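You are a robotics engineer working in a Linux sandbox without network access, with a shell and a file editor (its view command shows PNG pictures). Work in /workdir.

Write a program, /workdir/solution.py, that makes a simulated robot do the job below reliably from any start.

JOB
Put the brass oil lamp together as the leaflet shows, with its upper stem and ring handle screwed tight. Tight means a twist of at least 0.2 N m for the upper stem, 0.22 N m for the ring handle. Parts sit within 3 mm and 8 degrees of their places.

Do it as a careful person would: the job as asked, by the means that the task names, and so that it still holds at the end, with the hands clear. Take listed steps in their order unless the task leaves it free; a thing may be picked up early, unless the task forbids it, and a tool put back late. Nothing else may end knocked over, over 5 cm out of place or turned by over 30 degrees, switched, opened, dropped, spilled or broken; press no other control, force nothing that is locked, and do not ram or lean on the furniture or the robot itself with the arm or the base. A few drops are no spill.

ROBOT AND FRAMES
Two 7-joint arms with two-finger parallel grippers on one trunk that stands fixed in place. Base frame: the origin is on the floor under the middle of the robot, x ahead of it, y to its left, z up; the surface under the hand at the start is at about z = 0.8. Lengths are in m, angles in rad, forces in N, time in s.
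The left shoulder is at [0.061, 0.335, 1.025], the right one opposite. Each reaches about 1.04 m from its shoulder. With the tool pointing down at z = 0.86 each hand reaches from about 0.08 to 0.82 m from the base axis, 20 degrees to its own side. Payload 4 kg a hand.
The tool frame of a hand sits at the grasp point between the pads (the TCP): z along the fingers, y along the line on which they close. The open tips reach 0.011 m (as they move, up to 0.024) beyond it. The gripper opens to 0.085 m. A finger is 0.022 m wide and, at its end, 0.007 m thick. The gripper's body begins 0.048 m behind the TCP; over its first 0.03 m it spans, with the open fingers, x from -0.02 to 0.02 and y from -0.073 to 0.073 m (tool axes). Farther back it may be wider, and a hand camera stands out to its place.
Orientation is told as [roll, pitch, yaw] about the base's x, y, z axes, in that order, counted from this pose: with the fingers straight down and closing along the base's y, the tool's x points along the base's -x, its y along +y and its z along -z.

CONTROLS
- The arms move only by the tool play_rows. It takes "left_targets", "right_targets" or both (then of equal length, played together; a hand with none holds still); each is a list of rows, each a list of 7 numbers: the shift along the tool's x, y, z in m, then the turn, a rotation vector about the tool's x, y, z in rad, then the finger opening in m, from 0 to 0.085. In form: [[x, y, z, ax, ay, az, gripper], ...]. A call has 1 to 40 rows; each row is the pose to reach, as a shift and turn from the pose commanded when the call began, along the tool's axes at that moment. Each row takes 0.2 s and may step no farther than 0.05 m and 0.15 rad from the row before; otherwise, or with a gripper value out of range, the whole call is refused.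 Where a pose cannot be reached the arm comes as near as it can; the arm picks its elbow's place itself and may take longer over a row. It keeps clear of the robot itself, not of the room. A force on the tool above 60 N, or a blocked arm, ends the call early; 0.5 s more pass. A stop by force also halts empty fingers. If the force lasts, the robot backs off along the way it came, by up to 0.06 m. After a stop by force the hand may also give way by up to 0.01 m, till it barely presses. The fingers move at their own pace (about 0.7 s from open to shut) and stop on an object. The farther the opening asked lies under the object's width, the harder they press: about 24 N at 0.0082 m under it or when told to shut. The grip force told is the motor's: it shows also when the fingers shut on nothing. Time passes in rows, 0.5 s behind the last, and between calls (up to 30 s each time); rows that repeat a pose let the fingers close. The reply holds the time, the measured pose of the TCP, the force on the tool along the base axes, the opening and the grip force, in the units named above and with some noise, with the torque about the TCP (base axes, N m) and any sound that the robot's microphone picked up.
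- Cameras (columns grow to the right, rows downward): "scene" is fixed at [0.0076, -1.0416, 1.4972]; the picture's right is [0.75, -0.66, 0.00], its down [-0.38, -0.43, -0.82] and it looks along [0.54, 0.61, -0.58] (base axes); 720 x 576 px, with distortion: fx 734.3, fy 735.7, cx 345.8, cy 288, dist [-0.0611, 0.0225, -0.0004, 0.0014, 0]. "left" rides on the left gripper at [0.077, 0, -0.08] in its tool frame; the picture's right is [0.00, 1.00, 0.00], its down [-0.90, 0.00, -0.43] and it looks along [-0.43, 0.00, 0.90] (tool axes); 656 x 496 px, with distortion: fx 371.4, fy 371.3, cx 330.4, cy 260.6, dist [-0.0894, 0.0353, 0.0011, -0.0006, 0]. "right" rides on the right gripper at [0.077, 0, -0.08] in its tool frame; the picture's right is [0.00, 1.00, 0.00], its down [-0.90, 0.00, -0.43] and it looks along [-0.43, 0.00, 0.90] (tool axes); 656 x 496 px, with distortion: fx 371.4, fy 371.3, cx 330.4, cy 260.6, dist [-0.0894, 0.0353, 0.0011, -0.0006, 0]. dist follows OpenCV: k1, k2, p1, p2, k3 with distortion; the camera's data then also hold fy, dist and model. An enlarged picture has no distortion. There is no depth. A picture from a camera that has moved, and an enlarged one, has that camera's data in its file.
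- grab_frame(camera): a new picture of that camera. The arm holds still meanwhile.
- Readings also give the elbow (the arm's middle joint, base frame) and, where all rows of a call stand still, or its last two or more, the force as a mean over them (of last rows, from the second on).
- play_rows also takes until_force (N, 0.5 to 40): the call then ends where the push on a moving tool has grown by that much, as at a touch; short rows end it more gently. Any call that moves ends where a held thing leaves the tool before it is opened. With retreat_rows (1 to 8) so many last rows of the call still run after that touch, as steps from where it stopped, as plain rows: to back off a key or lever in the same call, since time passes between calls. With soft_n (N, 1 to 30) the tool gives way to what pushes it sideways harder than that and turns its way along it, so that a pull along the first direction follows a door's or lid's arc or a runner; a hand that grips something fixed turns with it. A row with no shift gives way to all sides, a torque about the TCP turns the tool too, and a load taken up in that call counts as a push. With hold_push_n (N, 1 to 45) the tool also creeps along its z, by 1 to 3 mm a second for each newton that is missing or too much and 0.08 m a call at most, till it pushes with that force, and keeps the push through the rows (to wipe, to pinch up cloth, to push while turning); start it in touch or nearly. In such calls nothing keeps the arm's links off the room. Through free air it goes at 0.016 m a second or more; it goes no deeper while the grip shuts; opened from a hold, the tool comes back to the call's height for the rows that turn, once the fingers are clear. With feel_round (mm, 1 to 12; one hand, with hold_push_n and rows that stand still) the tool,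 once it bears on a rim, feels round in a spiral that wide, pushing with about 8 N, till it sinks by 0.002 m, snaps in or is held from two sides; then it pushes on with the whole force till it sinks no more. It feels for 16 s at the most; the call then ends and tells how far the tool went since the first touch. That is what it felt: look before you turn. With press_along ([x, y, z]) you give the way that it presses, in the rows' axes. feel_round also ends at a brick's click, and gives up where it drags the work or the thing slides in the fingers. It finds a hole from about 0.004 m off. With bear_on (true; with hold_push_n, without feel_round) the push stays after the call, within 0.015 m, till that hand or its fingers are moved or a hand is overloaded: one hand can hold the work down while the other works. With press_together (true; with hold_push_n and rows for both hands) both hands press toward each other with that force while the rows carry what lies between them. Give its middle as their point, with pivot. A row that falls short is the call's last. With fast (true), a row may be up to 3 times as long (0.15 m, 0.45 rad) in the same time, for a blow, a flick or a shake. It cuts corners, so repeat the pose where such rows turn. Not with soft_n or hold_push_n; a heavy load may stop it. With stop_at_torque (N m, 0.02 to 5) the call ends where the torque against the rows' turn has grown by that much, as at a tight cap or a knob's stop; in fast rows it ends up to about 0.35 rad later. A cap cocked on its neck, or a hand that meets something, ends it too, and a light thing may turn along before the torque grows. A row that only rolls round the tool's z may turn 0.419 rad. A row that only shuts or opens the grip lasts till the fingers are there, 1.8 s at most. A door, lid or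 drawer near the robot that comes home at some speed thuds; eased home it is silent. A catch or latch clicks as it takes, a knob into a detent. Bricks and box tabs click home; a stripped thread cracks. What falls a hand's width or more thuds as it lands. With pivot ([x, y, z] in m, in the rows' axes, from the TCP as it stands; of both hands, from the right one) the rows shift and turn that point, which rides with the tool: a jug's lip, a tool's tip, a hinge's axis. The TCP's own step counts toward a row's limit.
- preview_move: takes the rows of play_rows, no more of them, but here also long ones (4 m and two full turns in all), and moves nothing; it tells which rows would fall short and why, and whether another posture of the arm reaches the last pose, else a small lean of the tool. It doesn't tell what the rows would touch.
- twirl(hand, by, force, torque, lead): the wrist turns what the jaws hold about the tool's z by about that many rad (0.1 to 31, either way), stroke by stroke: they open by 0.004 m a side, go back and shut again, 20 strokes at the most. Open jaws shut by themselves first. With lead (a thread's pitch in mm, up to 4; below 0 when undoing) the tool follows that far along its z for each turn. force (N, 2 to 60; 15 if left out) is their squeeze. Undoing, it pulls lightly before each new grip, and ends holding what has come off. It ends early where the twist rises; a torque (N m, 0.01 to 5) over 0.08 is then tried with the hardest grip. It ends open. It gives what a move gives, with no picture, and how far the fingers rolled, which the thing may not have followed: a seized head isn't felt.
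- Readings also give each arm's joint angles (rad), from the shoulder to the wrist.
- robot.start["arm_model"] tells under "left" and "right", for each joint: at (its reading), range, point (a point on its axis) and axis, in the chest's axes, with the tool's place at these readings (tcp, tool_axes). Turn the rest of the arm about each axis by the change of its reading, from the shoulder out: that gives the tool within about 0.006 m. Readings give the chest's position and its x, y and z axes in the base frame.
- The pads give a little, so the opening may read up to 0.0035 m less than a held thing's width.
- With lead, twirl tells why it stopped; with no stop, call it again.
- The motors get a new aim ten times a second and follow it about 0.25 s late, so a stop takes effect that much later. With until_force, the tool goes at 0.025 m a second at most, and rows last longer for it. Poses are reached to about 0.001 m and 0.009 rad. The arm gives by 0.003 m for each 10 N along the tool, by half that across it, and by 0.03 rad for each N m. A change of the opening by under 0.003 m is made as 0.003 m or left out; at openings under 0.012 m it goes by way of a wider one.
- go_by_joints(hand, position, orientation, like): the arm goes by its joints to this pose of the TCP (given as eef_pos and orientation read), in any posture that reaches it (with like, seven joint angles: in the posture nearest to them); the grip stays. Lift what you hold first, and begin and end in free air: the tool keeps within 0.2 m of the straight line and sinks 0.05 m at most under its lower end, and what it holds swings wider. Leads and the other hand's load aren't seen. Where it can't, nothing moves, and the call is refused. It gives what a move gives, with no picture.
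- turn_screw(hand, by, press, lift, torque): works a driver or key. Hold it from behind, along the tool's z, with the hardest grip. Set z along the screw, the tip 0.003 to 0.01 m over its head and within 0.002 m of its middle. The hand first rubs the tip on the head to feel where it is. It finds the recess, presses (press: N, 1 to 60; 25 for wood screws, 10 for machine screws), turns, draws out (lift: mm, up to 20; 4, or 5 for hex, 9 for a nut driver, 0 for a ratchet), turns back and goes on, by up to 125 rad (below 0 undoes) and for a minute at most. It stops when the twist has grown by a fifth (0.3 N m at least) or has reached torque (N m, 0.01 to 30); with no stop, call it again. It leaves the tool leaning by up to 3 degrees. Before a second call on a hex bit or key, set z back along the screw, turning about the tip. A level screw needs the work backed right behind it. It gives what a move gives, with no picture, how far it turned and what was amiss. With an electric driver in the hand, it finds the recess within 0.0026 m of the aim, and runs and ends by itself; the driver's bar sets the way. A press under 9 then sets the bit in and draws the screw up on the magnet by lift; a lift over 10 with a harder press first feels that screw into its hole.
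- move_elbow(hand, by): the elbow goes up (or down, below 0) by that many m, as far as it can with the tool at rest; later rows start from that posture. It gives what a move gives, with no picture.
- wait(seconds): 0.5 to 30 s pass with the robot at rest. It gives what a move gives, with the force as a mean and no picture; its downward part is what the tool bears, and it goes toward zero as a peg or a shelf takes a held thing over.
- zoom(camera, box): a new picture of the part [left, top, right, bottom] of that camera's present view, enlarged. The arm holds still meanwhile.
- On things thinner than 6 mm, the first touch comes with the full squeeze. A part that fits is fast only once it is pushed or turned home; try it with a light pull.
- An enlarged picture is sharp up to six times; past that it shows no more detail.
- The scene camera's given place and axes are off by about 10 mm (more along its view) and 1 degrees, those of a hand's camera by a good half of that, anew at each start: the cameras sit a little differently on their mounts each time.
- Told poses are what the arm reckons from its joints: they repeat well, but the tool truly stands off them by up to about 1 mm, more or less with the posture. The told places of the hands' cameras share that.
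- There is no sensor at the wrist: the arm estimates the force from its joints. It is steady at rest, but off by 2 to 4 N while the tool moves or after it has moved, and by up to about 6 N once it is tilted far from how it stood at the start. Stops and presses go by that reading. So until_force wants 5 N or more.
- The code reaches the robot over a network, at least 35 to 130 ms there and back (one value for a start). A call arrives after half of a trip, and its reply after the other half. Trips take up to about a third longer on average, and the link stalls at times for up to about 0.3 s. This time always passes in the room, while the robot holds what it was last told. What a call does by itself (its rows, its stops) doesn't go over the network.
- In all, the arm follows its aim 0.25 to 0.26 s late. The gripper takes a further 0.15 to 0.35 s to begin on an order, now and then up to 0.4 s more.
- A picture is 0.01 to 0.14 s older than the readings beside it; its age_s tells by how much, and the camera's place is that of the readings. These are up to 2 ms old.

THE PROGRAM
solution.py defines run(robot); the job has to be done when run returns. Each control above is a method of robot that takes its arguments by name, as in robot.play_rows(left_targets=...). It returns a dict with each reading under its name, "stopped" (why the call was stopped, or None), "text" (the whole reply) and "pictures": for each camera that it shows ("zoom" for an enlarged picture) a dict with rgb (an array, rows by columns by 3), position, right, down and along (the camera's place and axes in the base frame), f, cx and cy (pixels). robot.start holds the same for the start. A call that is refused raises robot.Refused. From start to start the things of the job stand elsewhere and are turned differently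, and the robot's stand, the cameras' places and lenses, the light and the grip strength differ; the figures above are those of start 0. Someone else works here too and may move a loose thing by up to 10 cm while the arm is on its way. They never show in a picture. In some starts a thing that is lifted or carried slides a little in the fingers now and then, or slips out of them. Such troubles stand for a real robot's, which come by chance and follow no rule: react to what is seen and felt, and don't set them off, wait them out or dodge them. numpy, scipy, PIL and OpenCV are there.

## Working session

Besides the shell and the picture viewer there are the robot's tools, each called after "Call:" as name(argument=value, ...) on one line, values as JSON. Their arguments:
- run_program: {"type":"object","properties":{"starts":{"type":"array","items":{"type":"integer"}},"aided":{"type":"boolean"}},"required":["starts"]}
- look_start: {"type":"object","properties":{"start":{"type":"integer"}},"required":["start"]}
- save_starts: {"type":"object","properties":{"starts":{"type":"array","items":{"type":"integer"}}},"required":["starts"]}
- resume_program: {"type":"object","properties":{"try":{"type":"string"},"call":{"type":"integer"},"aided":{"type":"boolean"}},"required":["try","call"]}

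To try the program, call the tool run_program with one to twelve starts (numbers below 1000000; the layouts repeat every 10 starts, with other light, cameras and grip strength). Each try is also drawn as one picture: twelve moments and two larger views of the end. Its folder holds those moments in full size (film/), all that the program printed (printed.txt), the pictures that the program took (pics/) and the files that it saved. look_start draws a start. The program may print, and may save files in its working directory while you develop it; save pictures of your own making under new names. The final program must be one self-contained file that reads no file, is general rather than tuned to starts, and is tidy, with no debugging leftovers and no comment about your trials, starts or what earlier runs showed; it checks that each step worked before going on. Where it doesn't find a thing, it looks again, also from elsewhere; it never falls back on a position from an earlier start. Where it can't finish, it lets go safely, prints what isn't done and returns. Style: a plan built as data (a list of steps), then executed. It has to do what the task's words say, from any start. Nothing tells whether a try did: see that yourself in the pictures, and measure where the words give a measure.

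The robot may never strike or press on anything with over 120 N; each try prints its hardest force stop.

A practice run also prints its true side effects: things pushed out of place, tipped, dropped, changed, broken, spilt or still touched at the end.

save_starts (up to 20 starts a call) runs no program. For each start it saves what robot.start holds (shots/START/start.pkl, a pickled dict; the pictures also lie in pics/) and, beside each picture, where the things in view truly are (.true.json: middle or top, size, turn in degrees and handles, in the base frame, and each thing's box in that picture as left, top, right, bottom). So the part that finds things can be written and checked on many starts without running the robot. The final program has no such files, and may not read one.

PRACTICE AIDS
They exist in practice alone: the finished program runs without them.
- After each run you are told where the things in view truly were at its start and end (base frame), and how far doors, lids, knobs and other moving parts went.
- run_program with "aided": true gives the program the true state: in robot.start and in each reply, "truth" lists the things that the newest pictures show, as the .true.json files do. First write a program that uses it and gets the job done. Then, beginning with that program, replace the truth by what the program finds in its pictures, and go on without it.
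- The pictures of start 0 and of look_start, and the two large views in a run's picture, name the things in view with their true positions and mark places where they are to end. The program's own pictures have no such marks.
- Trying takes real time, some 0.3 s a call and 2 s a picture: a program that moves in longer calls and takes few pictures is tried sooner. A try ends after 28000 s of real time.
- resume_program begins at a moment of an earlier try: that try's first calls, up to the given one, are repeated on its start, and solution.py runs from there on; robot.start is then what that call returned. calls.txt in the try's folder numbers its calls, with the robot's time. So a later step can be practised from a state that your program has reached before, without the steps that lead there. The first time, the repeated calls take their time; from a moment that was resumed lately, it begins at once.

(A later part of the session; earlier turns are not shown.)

```bash
cd /workdir && wc -l src/*.py && cat src/n_handle.py
```

```text
    92 src/a_math.py
    78 src/b_shapes.py
   172 src/c_parts.py
    62 src/d_view.py
   152 src/e_fit.py
    97 src/f_chain.py
   145 src/g_arm.py
   206 src/h_bench.py
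   209 src/i_survey.py
   232 src/j_find.py
   235 src/k_grasp.py
    75 src/l_moves.py
   145 src/m_look.py
   317 src/n_handle.py
    57 src/o_place.py
   201 src/p_steps.py
    66 src/q_run.py
    91 src/x_dev.py
  2632 total


# ---------------------------------------------------------------- measuring parts in the hand and on the lamp

SWELL = 0.3 * MM
IN_HAND = (1.5 * MM, 0.4 * MM, 1.5 * MM, 0.015, 0.1, 0.015)
SEATED = (1.5 * MM, 1.5 * MM, 1.5 * MM, 0.04, 0.04, 0.05)
SLIDES = np.array([pose(rot(EY * turn), (x, 0, z)) for x, z, turn in itertools.product((-7 * MM, 0, 7 * MM), (0, 8 * MM), (-0.25, 0, 0.25))])


def standing(thing, shift=2.5 * MM, rise=1 * MM):
    """A guess at a thing that can only have shifted and turned on its spot."""
    return Guess(*thing.body, (shift, shift, rise, 1e-4, 1e-4, 0.1 if thing.kind.turns else 1e-4), swell=SWELL)


def twists(thing):
    """Poses to which a standing thing may have been turned."""
    turns = np.arange(0.15, np.pi / thing.kind.turns, 0.15) if thing.kind.turns else ()
    return [thing.T @ spin(side * turn) for turn in turns for side in (1, -1)]


def fit_again(guess, starts, views, others, drifts):
    """The guess, or one fitted from another of these starts that the pictures bear out clearly better."""
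    best = guess
    for T in starts if guess.support < 0.5 else ():
        other = replace(guess, T=T)
        fit([other], views, others, (5, 3, 1.5, 0.8), drifts)
        best = other if other.support > max(best.support, guess.support + 0.08) and other.shown.sum() > 0.5 * guess.shown.sum() else best
    return best


def departure(before, thing, after):
    """How far a thing's surface has gone from one pose to another, at the most."""
    points = thing.kind.shape.cloud(6 * MM)
    if not thing.kind.turns:
        after = after @ spin(-heading(inv(before) @ after))
    return np.linalg.norm(apply(after, points) - apply(before, points), axis=1).max()


def sight(bench, arm, host, mouth):
    """Measures with both cameras how the held thing sits in the fingers and where its host stands.

    Gives the larger change, or None if the pictures don't show the thing.
    """
    thing = arm.load
    views = [zoom_on(eye, np.r_[thing.corners, mouth + 0.012 * np.r_[np.eye(3), -np.eye(3)]], 4 * MM) for eye in (arm, arm.other)]
    [keep(v, "sight", kind=thing.kind.name, T=thing.T, tool=arm.T, host=host.kind.name, H=host.T, others=[(t.kind.name, t.T) for t in bench.things if t not in (thing, host)]) for v in views]  # dev
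    others, drifts = [*bench.bodies([thing, host]), *fingers_in(views[0])], (0.0, 1.5 * MM)
    held, lamp = Guess(*thing.body, IN_HAND, arm.T, SWELL), standing(host, 1 * MM, 0.7 * MM)
    fit([held, lamp], views, others, (4, 2.5, 1.5, 0.8, 0.5), drifts)
    if min(held.support, lamp.support) < 0.5:
        note("poor sight", held.borne / held.shown, lamp.borne / lamp.shown)  # dev
        held = fit_again(held, arm.T @ SLIDES @ arm.hold, views, [*others, host.body], drifts)
        lamp = fit_again(lamp, twists(host), views, [*others, (held.shape, held.T)], drifts)
        fit([held, lamp], views, others, (2.5, 1.5, 0.8, 0.5), drifts)
    D = inv(arm.T) @ held.T @ inv(thing.T) @ arm.T  # dev
    note("sight", thing.kind.name, held.borne / held.shown, D[:3, 3] / MM, rotvec(D[:3, :3]) / DEG, "lamp", lamp.borne / lamp.shown, (lamp.shown / MM).round(), (lamp.T - host.T)[:3, 3] / MM, heading(lamp.T @ inv(host.T)) / DEG)  # dev
    if lamp.shown.sum() > 30 * MM and lamp.support < 0.3:
        check_seats(bench, {eye.hand: eye for eye in (arm, arm.other)}, [host])
        raise Trouble(f"the {host.kind.name} is not where it was")
    if not held.clear:
        return None
    stands = lamp.T if lamp.clear else host.T
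    change = max(departure(thing.T, thing, held.T), departure(host.T, host, stands))
    arm.hold, thing.T = inv(arm.T) @ held.T, held.T
    bench.slide_lamp((stands - host.T)[:3, 3])
    bench.move(host, stands)
    return change


def astray(bench, arms, things, views):
    """Measures the lamp in these views; gives the things that they don't show in their seats, with how much they show of each."""
    hosts, hands = [thing.host for thing in things], [arm.body for arm in arms.values()]
    shown = [thing for thing in dict.fromkeys([*bench.done.values(), *things]) if thing in things or (thing and thing in hosts)]
    bearers = [thing for thing in shown if thing in hosts or thing.kind in (FOOT, FONT, BAR)]

    def fitted():
        guesses = {thing: standing(thing, 0.4 * MM) if thing in bearers else Guess(*thing.body, SEATED, swell=SWELL) for thing in shown}
        slid = fit(list(guesses.values()), views, bench.bodies(shown) + hands, (4, 2.5, 1.5, 0.8), 1.5 * MM, 2.5 * MM)
        note("slid", slid / MM)  # dev
        bench.slide_lamp(slid * any(guesses[thing].clear for thing in bearers))
        return guesses

    guesses = fitted()
    for thing in bearers:
        guess = fit_again(guesses[thing], twists(thing), views, bench.bodies([thing]) + hands, 1.5 * MM)
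        if guess.clear and departure(thing.T, thing, guess.T) > 3 * MM:
            note("shoved", thing.kind.name, (guess.T - thing.T)[:3, 3] / MM, heading(guess.T @ inv(thing.T)) / DEG)  # dev
            bench.move(thing, guess.T)
            guesses = fitted()
    [keep(v, "check", others=[(t.kind.name, t.T) for t in bench.things], fitted=[(t.kind.name, g.T) for t, g in guesses.items()]) for v in views]  # dev
    doubtful = {}
    for thing, guess in guesses.items():
        off = apply(guess.T, thing.kind.shape.middle) - thing.middle
        note("check", thing.kind.name, guess.borne / guess.shown, (guess.shown / MM).round(), off / MM, rotvec(guess.T[:3, :3] @ thing.T[:3, :3].T) / DEG)  # dev
        if guess.clear and thing in bearers:
            bench.move(thing, guess.T)
        if thing in things and not (guess.clear and (thing in bearers or np.linalg.norm(off[:2]) < 4 * MM) and abs(off[2]) < 2.8 * MM):
            doubtful[thing] = guess.shown.max()
    return doubtful


def check_seats(bench, arms, needed):
    """Checks that these parts sit on the lamp, and so do the loosely held ones in sight; looks closer where in doubt."""
    things = [thing for thing in bench.things if thing in needed or (thing.host and thing.kind in (WICK, BAR, SHADE))]
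    views = [zoom_on(arm, np.concatenate([thing.corners for thing in things]), 15 * MM) for arm in arms.values()]
    sites = {thing: Site(thing.middle, thing.kind.shape.radius + 0.025, [thing.kind])
             for thing, shown in astray(bench, arms, things, views).items() if thing in needed or shown > 45 * MM}
    examine(bench, arms, list(sites.values()))
    for thing, site in sites.items():
        thing.lost = not site.views or bool(astray(bench, arms, [thing], site.views))
    lost = [thing.kind.name for thing in sites if thing.lost]
    if lost:
        raise Trouble(f"not in its seat: {', '.join(lost)}")


# ---------------------------------------------------------------- taking and putting down

def creep(arm, goal, pace, force):
    """Goes straight to a pose by so much a row; tells whether a touch stopped it."""
    return arm.line(goal, pace, until_force=force)


def withdraw(arm):
    """Draws a hand straight out of a tight place: upward with its load, or else open and the way it came."""
    stance, arm.stance = arm.stance, None
    if stance and arm.load:
        arm.line(shifted(arm.T, (stance.above - arm.T)[2, 3] * UP), 0.008)
    elif stance:
        arm.fingers(stance.opening)
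        arm.line(shifted(arm.T, (stance.back - stance.tool)[:3, 3]), 0.012)


def reach_round(bench, arm, thing, stance, eyes, rise):
    """Brings the open fingers round a thing, after a last look at it."""
    make_way(bench, arm.other)
    arm.fingers(stance.opening)
    travel(bench, arm, stance.q_back)
    arm.line(stance.back)
    guess, views = standing(thing, rise=rise), [zoom_on(eye, thing.corners) for eye in eyes]
    [keep(v, "close", kind=thing.kind.name, T=thing.T) for v in views]  # dev
    guess.slack = (*guess.slack[:5], 0.1 if thing.kind.turns or thing.T[2, 2] < 0.99 else 1e-4)
    fit([guess], views, bench.bodies([thing]) + fingers_in(views[0]), (4, 2.5, 1.5, 0.8), (0.0, 1.5 * MM)[:len(views)])
    change, moved = guess.T @ inv(thing.T), departure(thing.T, thing, guess.T)
    note("pick", thing.kind.name, arm.hand, guess.borne / guess.shown, (guess.shown / MM).round(), (apply(change, thing.middle) - thing.middle) / MM, heading(change) / DEG)  # dev
    if guess.clear:
        thing.T = guess.T
    elif thing.host:
        check_seats(bench, {eye.hand: eye for eye in eyes}, [thing])
    else:
        thing.lost = True
    if not guess.clear or moved > 6 * MM:
        raise Trouble(f"the {thing.kind.name} is not where it was")
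    arm.line(change @ stance.back)
    arm.stance = stance
    if creep(arm, change @ stance.tool, 5 * MM, 12):
        thing.lost = not thing.host
        raise Trouble(f"the fingers met something on the way to the {thing.kind.name}")


def pick(bench, transfer):
    arm, thing, stance = transfer.arm, transfer.thing, transfer.pick
    bench.tried.append((thing.kind, arm.hand, transfer.hold))
    reach_round(bench, arm, thing, stance, [arm], 0.2 * MM)
    arm.fingers(0)
    note("gripped", arm.gap / MM, transfer.width / MM, arm.read("finger_force"))  # dev
    if abs(arm.gap - transfer.width) > 4.5 * MM:
        thing.lost = True
        raise Trouble(f"the fingers missed the {thing.kind.name}")
    arm.load, arm.hold = thing, inv(stance.tool) @ stance.part
    arm.origin = arm.T @ arm.hold
    withdraw(arm)


def let_go(arm):
    arm.load = None
    withdraw(arm)


def carry(bench, arm, stance):
    make_way(bench, arm.other)
    travel(bench, arm, stance.q_above)
    arm.line(stance.above)


def set_down(bench, arm, stance):
    """Carries the held thing to a place on the table, lowers it till it rests there and lets go."""
    carry(bench, arm, stance)
    arm.stance = stance
    creep(arm, shifted(stance.part @ inv(arm.hold), -1 * MM * UP), 2 * MM, 7)
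    arm.load.T = stance.part
    let_go(arm)


def stance_with_load(bench, arm, goal):
    """The best way to put down at a goal what an arm holds, as it holds it; or None."""
    return Stances(bench, arm, arm.load, goal, inv(arm.hold)[None], [arm.gap]).best(0)


# ---------------------------------------------------------------- sliding a part into its seat

def poor_sight(tools):
    """A cost for tool poses whose camera looks upward, or along the line on which the other hand's camera looks."""
    along = tools[..., :3, :3] @ unit(-CAMERA[:3, 3])
    return ramp(np.abs(along[..., 1]), 0.65, 0.9) + 0.6 * ramp(along[..., 2], -0.1, 0.3)


def showing_pose(bench, arm, mouth):
    """The nearest free pose beside the present one at which the held thing does not hide mouth from the hand's camera."""
    own = np.r_[apply(arm.hold, arm.load.kind.shape.cloud(3 * MM)), finger_shape(round(arm.gap / MM)).cloud(3 * MM)]
    ways = spin(np.arange(12) * np.pi / 6)[:, :3, 0]
    space = Space(bench, arm)
    for T in shifted(arm.T, np.concatenate([[np.zeros(3)], *(ways * r for r in np.arange(0.01, 0.09, 0.006))])):
        local = apply(inv(T), mouth) - CAMERA[:3, 3]
        if angle_between(own - CAMERA[:3, 3], local).min() * np.linalg.norm(local) > 11 * MM:
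            path = arm.chain.follow(arm.q, between(arm.T, T, 0.015))
            if path is not None and space.room(path).min() > 5 * MM:
                return T
    return arm.T


def feel_for_mouth(arm):
    """Has a part that bears on the rim of its seat feel round for the way in; tells whether it sank."""
    height = arm.T[2, 3]
    arm.play(np.zeros((2, 6)), hold_push_n=5, feel_round=3, press_along=(-arm.T[2, :3]).tolist())
    note("felt", (arm.T[2, 3] - height) / MM)  # dev
    return arm.T[2, 3] < height - 2 * MM


def slide_in(arm, stance, tool, depth, short):
    """Lowers the held part by depth towards the tool pose at which it is seated, stopping short of it; tells whether it went in."""
    arm.line(shifted(tool, (depth + 10 * MM) * UP), 0.01)
    arm.stance = stance
    arm.line(shifted(tool, (depth + 4 * MM) * UP), 2 * MM)
    note("over", (arm.T - tool)[:3, 3] / MM - (0, 0, depth / MM + 4))  # dev
    touched = creep(arm, shifted(tool, max(depth - 8 * MM, short) * UP), 1 * MM, 6)
    note("entry", touched, (arm.T - tool)[:3, 3] / MM - (0, 0, depth / MM))  # dev
    if touched and arm.load.kind is SHADE:
        keep(arm.other.zoom(arm.load.T[:3, 3], 0.03), "watch")  # dev
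        touched = not feel_for_mouth(arm)
        tool = shifted(tool, (arm.T - tool)[:3, 3] * (1, 1, 0))
    if not touched and (arm.T - tool)[2, 3] > short + 1 * MM:
        touched = creep(arm, shifted(tool, short * UP), 3 * MM if depth > 20 * MM else 1 * MM, 10)
        note("slide", touched, (arm.T - tool)[:3, 3] / MM)  # dev
    keep(arm.other.zoom(arm.load.middle, 0.04), "watch")  # dev
    return not touched or (arm.T - tool)[2, 3] < min(short + 4 * MM, depth - 4 * MM)


# ---------------------------------------------------------------- screwing

LEAD = 1.6 * MM


@dataclass
class Thread:
    """How a part is screwed. Lengths are in mm, twists in N m.

    width: what the pads hold; span: what the open fingers turn round; height: the TCP's over the part's underside.
    bedding: how many slow strokes follow the tightening, so that a later screw cannot turn this one on.
    """
    width: float
    span: float
    height: float
    least_twist: float
    most_twist: float
    bedding: int = 0


class Winder:
    """A hand that stands over a threaded part with its open fingers round it."""

    def __init__(self, arm, thread):
        self.arm, self.thread, self.axis = arm, thread, arm.T[:3, 3]
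        self.light_grip = (thread.width - 3) * MM

    def stroke(self, grip, by, pace, limit):
        """Grips, rolls clockwise and opens again; gives the twist that the fingers held and whether it stopped them."""
        arm = self.arm
        if arm.roll_left < min(by + 0.4, np.pi - 0.3):
            arm.roll(-np.pi, 0.4)
            arm.line(pose(arm.T[:3, :3], self.axis))
        arm.fingers(grip)
        if abs(arm.gap - self.thread.width * MM) > 4.5 * MM:
            raise Trouble("the fingers have lost the part that they turn")
        start = arm.T
        stopped = arm.roll(min(by, arm.roll_left - 0.4), pace, LEAD, stop_at_torque=limit)
        if by > 3 and not stopped:
            self.axis = (start + arm.T)[:3, 3] / 2
        moment = arm.read("moment")[2]
        gap, force = arm.gap, arm.read("finger_force")  # dev
        arm.fingers(arm.stance.opening)
        twist = moment - arm.read("moment")[2]
        note("wring", by, stopped, "twist", twist, self.axis / MM, arm.roll_left, gap / MM, force)  # dev
        spy(arm)  # dev
        return twist, stopped

    def tighten(self):
        """Gives short firm turns till the twist is well over what is needed; tells whether it got so."""
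        best, needed = 0.0, self.thread.least_twist
        for _ in range(10):
            twist, stopped = self.stroke(0.0, 0.07, 0.005, self.thread.most_twist)
            best = max(best, twist)
            if stopped or best > 1.5 * needed:
                return True
            if best < 0.08:
                break
        return best > 1.15 * needed

    def wind_home(self):
        """Turns the part by gentle half turns till it seats, then tightens it; tells whether it got tight."""
        for count in range(20):
            twist, stopped = self.stroke(self.light_grip, np.pi, 0.08, self.thread.least_twist + 0.03)
            if (stopped or twist > 0.13 or count > 7) and self.tighten():
                for _ in range(self.thread.bedding):
                    self.stroke(0.0, 0.5, 0.0125, self.thread.most_twist)
                return True
        return False
```

```bash
cd /workdir && cat src/p_steps.py src/q_run.py src/x_dev.py
```

```text
# ---------------------------------------------------------------- the steps

BAR_LEAD = 4 * DEG  # tightening the ring handle draws the bar round by about this much


def best_transfer(bench, arms, thing, holds, goals, best=None):
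    """The best way for either arm to take a thing to one of these goals, if it is better than the one given."""
    for arm in sorted(arms.values(), key=lambda arm: -SIDE[arm.hand] * thing.middle[1]):
        best = plan_transfer(bench, arm, thing, holds, goals, best.cost - 0.3 if best else np.inf) or best
    note("plan", thing.kind.name, len(holds.turns), len(goals), describe(best))  # dev
    return best


def put_away(bench, arm):
    """Puts down what an arm holds: where it came from or at a free place."""
    for goal in itertools.chain([Goal(arm.origin[None], 0.035)], table_goals(bench, arm.load)):
        stance = stance_with_load(bench, arm, goal)
        if stance:
            return set_down(bench, arm, stance)
    raise Trouble(f"there is no place to put down the {arm.load.kind.name}")


def put_straight_down(bench, arm):
    """Lowers what an arm holds till it touches something, and lets go."""
    start = arm.T
    creep(arm, shifted(start, (bench.table - arm.load.corners[:, 2].min()) * UP), 3 * MM, 7)
    arm.load = None
    arm.fingers(arm.gap + 10 * MM)
    arm.line(shifted(arm.T, (start - arm.T)[:3, 3]))


def set_aside(bench, arms, thing):
    """Moves a thing to a free place, as upright as one grip can get it, and looks how it lies; tells whether there was a way."""
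    goals = list(table_goals(bench, thing))
    transfer = best_transfer(bench, arms, thing, grasps(thing.kind), goals)
    if not transfer or transfer.place.part[2, 2] < 0.9:
        transfer = best_transfer(bench, arms, thing, pinches(thing), goals, transfer)
    if transfer:
        pick(bench, transfer)
        set_down(bench, transfer.arm, transfer.place)
        find_again(bench, arms, thing)
    return bool(transfer)


def take(bench, arms, kind, goal):
    """Gets a part into a hand that can put it at a goal; gives that arm and its stance.

    Where no grip serves, the part is first laid down more handily, or its neighbours are moved away.
    """
    for arm in (arm for arm in arms.values() if arm.load):
        stance = arm.load.kind is kind and stance_with_load(bench, arm, goal)
        if stance:
            return arm, stance
        put_away(bench, arm)
    for _ in range(4):
        things = sorted((thing for thing in bench.loose if thing.kind is kind), key=lambda thing: -thing.middle[2])
        if not things:
            raise Trouble(f"the {kind.name} is not to be seen")
        for thing in things:
            transfer = best_transfer(bench, arms, thing, grasps(kind), [goal])
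            if transfer:
                pick(bench, transfer)
                return transfer.arm, transfer.place
        away = {other: reach_of(other, things[0].middle) for other in bench.loose if other.kind not in (kind, FOOT, SHADE)}
        neighbours = sorted((other for other in away if away[other] < 0.09), key=away.get)
        if not any(set_aside(bench, arms, thing) for thing in things + neighbours):
            break
    raise Trouble(f"there is no way to bring the {kind.name} to its place")


def stand(bench, arms, step):
    """Stands the foot where a hand can come straight down on the finished lamp."""
    foot = bench.part(FOOT)
    bench.spot = lamp_spot(bench, arms)
    note("spot", bench.spot / MM, foot.T[:3, 3] / MM, bench.edge)  # dev
    for arm in arms.values():
        choose_rest(bench, arm, bench.spot)
    for thing in bench.loose:
        if thing is not foot and reach_of(thing, bench.spot) < FOOT_ROOM and not set_aside(bench, arms, thing):
            raise Trouble(f"the {thing.kind.name} cannot be moved out of the foot's way")
    arm, stance = take(bench, arms, FOOT, Goal(shifted(YAWS, bench.spot), 0.035))
    set_down(bench, arm, stance)
    foot.T = pose(p=foot.T[:3, 3])
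    check_seats(bench, arms, [foot])
    return foot


def seats(bench, step):
    """The poses in which a step's part may end."""
    host = bench.part(step.host)
    turns = look_alikes(SHADE) if step.kind is SHADE else YAWS
    if step.kind is BAR:
        turns = spin(heading(bench.part(FONT).T) + BAR_LEAD - heading(host.T)) @ look_alikes(FONT)
    return host.T @ shifted(turns, np.array(step.seat) * MM)


def nearest_seat(bench, step, T):
    poses = seats(bench, step)
    return poses[np.argmax((poses[:, :3, :3] * T[:3, :3]).sum((1, 2)))]


def insert(bench, arm, stance, step):
    """Takes aim with the part that is held over its seat and slides it in; where it meets the rim, it aims a little aside."""
    thing, depth, misses = arm.load, step.depth * MM, 0
    for _ in range(8):
        mouth = nearest_seat(bench, step, stance.part)[:3, 3] + depth * UP
        arm.line(showing_pose(bench, arm, mouth))
        change = sight(bench, arm, bench.part(step.host), mouth)
        if change is None:
            break
        if departure(stance.part, thing, stance.tool @ arm.hold) > 5 * MM:
            raise Trouble(f"the {thing.kind.name} has slid in the fingers")
        if change < 2.5 * MM:
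            aside = 0.8 * MM * np.sqrt(misses) * rot(2.4 * misses * UP) @ EX
            if slide_in(arm, stance, shifted(nearest_seat(bench, step, stance.part), aside) @ inv(arm.hold), depth, step.short * MM):
                return
            withdraw(arm)
            misses += 1
    put_away(bench, arm)
    raise Trouble(f"the {thing.kind.name} could not be brought into its seat")


def mount(bench, arms, step):
    """Slides a part over its rod or into its socket and lets it settle."""
    arm, stance = take(bench, arms, step.kind, Goal(seats(bench, step), (step.depth + 14) * MM, poor_sight))
    thing = arm.load
    carry(bench, arm, stance)
    with contextlib.suppress(Slip):
        insert(bench, arm, stance, step)
    thing.T, thing.host, thing.lost = nearest_seat(bench, step, stance.part), bench.part(step.host), False
    let_go(arm)
    bench.done[step] = thing
    check_seats(bench, arms, [thing])
    return thing


def screw(bench, arms, step):
    """Screws a part that stands on its thread tight, with the hand coming straight down on it."""
    thing, thread = bench.part(step.kind), step.thread
    hold, goal = pose(TOOL_DOWN, thread.height * MM * UP), Goal(thing.T @ look_alikes(thing.kind), 0.0)
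    options = [(Stances(bench, arm, thing, goal, hold[None], [thread.span * MM]).best(0), arm) for arm in arms.values()]
    stance, arm = min((option for option in options if option[0]), key=lambda option: option[0].cost, default=(None, None))
    if not stance:
        raise Trouble(f"no hand can come down on the {thing.kind.name}")
    note("screw", arm.hand, stance.cost, stance.q_back)  # dev
    reach_round(bench, arm, thing, stance, [arm, arm.other], 2 * MM)
    start = arm.T
    tight = Winder(arm, thread).wind_home()
    turned = spin(heading(arm.T @ inv(start)) if thing.kind.turns else 0.0)
    thing.T = shifted(pose(thing.T[:3, :3]) @ turned, apply(thing.host.T, np.array(step.seat) * MM))
    withdraw(arm)
    if not tight:
        raise Trouble(f"the {thing.kind.name} does not get tight")
    check_seats(bench, arms, [thing])
    return thing


def finish(bench, arms, step):
    """Takes the hands away and checks the parts that nothing holds down."""
    for arm in arms.values():
        get_ready(bench, arm)
    check_seats(bench, arms, [thing for thing in bench.things if thing.kind in (WICK, BAR, RING, SHADE)])


@dataclass(eq=False)
class Step:
    """One thing to do. Lengths are in mm.

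    seat: where the part ends in its host's frame; depth: how far it slides to get there; short: how high over it the fingers open.
    """
    action: callable
    kind: Kind = None
    host: Kind = None
    seat: tuple = None
    depth: float = 0.0
    short: float = 2.0
    thread: Thread = None

    def __str__(self):
        return self.action.__name__ + (f" the {self.kind.name}" if self.kind else "")


PLAN = [
    Step(stand, FOOT),
    Step(mount, BALUSTER, FOOT, (0, 0, 28), 144),
    Step(mount, PAN, FOOT, (0, 0, 66), 106),
    Step(mount, BEAD, FOOT, (0, 0, 82), 90),
    Step(mount, FONT, FOOT, (0, 0, 100), 72),
    *[Step(mount, WICK, FONT, (x, y, 27.6), 12.4) for x, y in ((58, 0), (0, 58), (-58, 0), (0, -58))],
    Step(mount, LID, FOOT, (0, 0, 140), 32),
    Step(mount, STEM, FOOT, (0, 0, 165), 7, short=-1),
    Step(screw, STEM, seat=(0, 0, 160), thread=Thread(26, 26, 34, least_twist=0.2, most_twist=0.42, bedding=4)),
    Step(mount, BAR, STEM, (0, 0, 40), 36),
    Step(mount, COLLAR, STEM, (0, 0, 54.2), 21.8),
    Step(mount, RING, STEM, (0, 0, 71.5), 4.5, short=-2.5),
    Step(screw, RING, seat=(0, 0, 66.2), thread=Thread(6.4, 36, 50, least_twist=0.22, most_twist=0.36)),
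    *[Step(mount, SHADE, BAR, (x, 0, 3.2), 12.8) for x in (58, -58)],
    Step(finish),
]


# ---------------------------------------------------------------- carrying out the plan

ATTEMPTS = 7


def get_bearings(bench, arms, step):
    """Frees the hands from tight places, and looks for the parts that have gone astray or that a step needs."""
    for arm in arms.values():
        withdraw(arm)
    lost = bench.drop_lost()
    if lost or step.kind in bench.missing:
        search(bench, arms, lost)


def next_step(bench):
    return next((step for step in PLAN if step not in bench.done), None)


def carry_out(bench, arms):
    """Does the steps in their order; after a setback it goes back to the first one that is not done."""
    setbacks = dict.fromkeys(PLAN, 0)
    while step := next_step(bench):
        try:
            get_bearings(bench, arms, step)
            step = next_step(bench)
            bench.done[step] = step.action(bench, arms, step)
            bench.tried.clear()
            checkpoint("s%d" % PLAN.index(step), (bench, arms))  # dev
        except Trouble as trouble:
            print(f"Setback ({step}): {trouble}")
            note("SETBACK", step, trouble), checkpoint("trouble", (bench, arms))  # dev
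            setbacks[step] += 1
            if setbacks[step] == ATTEMPTS:
                raise


def give_up(bench, arms):
    """Puts down what the hands hold and takes them away."""
    for arm in arms.values():
        with contextlib.suppress(Trouble):
            withdraw(arm)
        for unload in (put_away, put_straight_down):
            with contextlib.suppress(Trouble):
                if arm.load:
                    unload(bench, arm)
        with contextlib.suppress(Trouble):
            if arm.rest is not None:
                make_way(bench, arm)


def run(robot):
    robot = Recorder(robot)  # dev
    bench, readings = Bench(), dict(robot.start)
    arms = {hand: Arm(robot, hand, readings) for hand in HANDS}
    arms["left"].other, arms["right"].other = arms["right"], arms["left"]
    readings.pop("pictures")  # dev
    try:
        survey(bench, arms)
        checkpoint("survey", (bench, arms))  # dev
        carry_out(bench, arms)
        print("The lamp is together.")
    except Trouble as trouble:
        give_up(bench, arms)
        print(f"Gave up: {trouble}. Not done: {'; '.join(str(step) for step in PLAN if step not in bench.done)}.")


# ================================================================ development only
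import pickle, time, os, sys, glob
np.seterr(all='ignore')
np.set_printoptions(precision=2, suppress=True, linewidth=200)
def keep(view, tag, **more):
    d = {k: v for k, v in view.__dict__.items() if k not in ("layers", "brass")}
    d["rgb"] = cv2.imencode(".png", view.rgb)[1]
    with open("views.pkl", "ab") as f:
        pickle.dump((tag, d, dict(more, call=Recorder.count)), f)
    return view
def _fmt(w):
    if isinstance(w, (float, np.floating)): return "%.2f" % w
    if isinstance(w, (list, tuple)): return "(" + " ".join(map(_fmt, w)) + ")"
    return str(w)
def note(*words):
    with open("log.txt", "a") as f:
        print("#", Recorder.count, "cpu%.0f" % time.process_time(), *map(_fmt, words), file=f)
class Recorder:
    count = 0
    def __init__(self, robot):
        self.robot, self.Refused, self.start = robot, robot.Refused, robot.start
    def __getattr__(self, control):
        def call(**a):
            hand = a.get("hand") or a.get("camera") or ("left" if "left_targets" in a else "right")
            rows = a.get(hand + "_targets")
            opts = {k: (np.round(v, 3).tolist() if not isinstance(v, (str, bool)) else v) for k, v in a.items() if "targets" not in k and k not in ("hand", "camera", "like", "orientation")}
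            what = f"{control} {hand[0]} " + (f"n{len(rows)} {np.array(rows[-1]) * (1000, 1000, 1000, 57.3, 57.3, 57.3, 1000)} " if rows else "") + str(opts or "")
            try:
                r = getattr(self.robot, control)(**a)
            except self.robot.Refused as e:
                print("R", what, "REFUSED", e, file=open("log.txt", "a")); raise
            Recorder.count += 1
            with open("log.txt", "a") as f:
                if hand + "_eef_pos" in r:
                    g = lambda n: np.array(r[f"{hand}_{n}"])
                    print(Recorder.count, "t%.0f" % r["time"], what, "->", g("eef_pos") * 1000, "F", g("force").round(1), "M", g("moment"), "gap %.1f/%.0f" % (g("finger_gap") * 1000, g("finger_force")), (r["stopped"] or "").replace("the force on the tool changed by as much as was asked", "TOUCH").replace("; the commanded pose now lies on the row's line, as far along as the tool got", ""), file=f)
                    known = ("time:", "left_", "right_", "chest", "truth", "left joints allow", "right joints allow", "stopped in row")
                    rest = [l for l in r["text"].split("\n") if l.strip() and not l.startswith(known)]
                    if rest: print("    TEXT", " | ".join(rest)[:600], file=f)
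                else:
                    print(Recorder.count, what, file=f)
            return r
        return call
class _P(pickle.Pickler):
    def persistent_id(self, o):
        if isinstance(o, Kind): return ("kind", o.name)
        if isinstance(o, Recorder): return ("robot",)
        if isinstance(o, Step): return ("step", PLAN.index(o))
        if isinstance(o, type) and o.__module__ == Kind.__module__: return ("class", o.__name__)
    def reducer_override(self, o):
        if type(o).__module__ == Kind.__module__ and not isinstance(o, type) and not callable(o):
            return (object.__new__, (type(o),), {k: v for k, v in o.__dict__.items() if k not in ("layers", "brass", "pictures")})
        return NotImplemented
def checkpoint(name, state):
    note("CHECKPOINT", name)
    with open(f"state_{Recorder.count:04d}_{name}.pkl", "wb") as f:
        _P(f).dump(state)
def restore(path, robot):
    class U(pickle.Unpickler):
        def persistent_load(self, p):
            return robot if p[0] == "robot" else PLAN[p[1]] if p[0] == "step" else globals()[p[1]] if p[0] == "class" else next(k for k in KINDS if k.name == p[1])
    Recorder.count = int(os.path.basename(path).split("_")[1])
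    out = U(open(path, "rb")).load()
    out[0].__dict__.setdefault("tried", [])
    for a in out[1].values(): a.__dict__.setdefault("trail", []), a.__dict__.setdefault("shunned", [])
    return out
def describe(transfer):
    def one(st):
        z = st.tool[:3, 2]
        return 'tilt %.0f az %.0f camz %.2f open %.0f c %.2f' % (np.degrees(np.arccos(np.clip(-z[2], -1, 1))), np.degrees(np.arctan2(z[1], z[0])), st.tool[2, 0], st.opening * 1000, st.cost)
    return transfer and '%s %.2f w%.0f | %s | %s' % (transfer.arm.hand, transfer.cost, transfer.width * 1000, one(transfer.pick), one(transfer.place))
def upgrade(bench, arms):
    """old pickles"""
    bench.done = {}
    for a in arms.values(): a.stance = a.origin = None
    for t in bench.things: t.host, t.lost = None, False
    for step in PLAN:
        c = [t for t in bench.things if t.kind is step.kind and getattr(t, "mounted", False)]
        if c and step.action is mount:
            t = min(c, key=lambda t: np.linalg.norm(t.T[:3, 3] - apply(bench.part(step.host).T, np.array(step.seat) * MM)))
            t.host = bench.part(step.host); bench.done[step] = t
            if t.kind is WICK: t.T = t.host.T @ pose(p=np.array(step.seat) * MM)
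        elif c: bench.done[step] = c[0]
    return bench, arms
def spy(arm):
    """aided runs: the true turns of the lamp's parts"""
    if "truth" in arm.readings or getattr(spy, "on", False):
        arm.other.zoom(arm.T[:3, 3] - 0.05 * UP, 0.12)
        note("TRUE", *["%s %.0f z%.0f" % (t["name"].split()[-1], t["yaw"], t["centre"][2] * 1000) for t in arm.readings["truth"] if t["name"].split()[-1] in ("foot", "font", "stem", "bar", "handle", "lid")])
```

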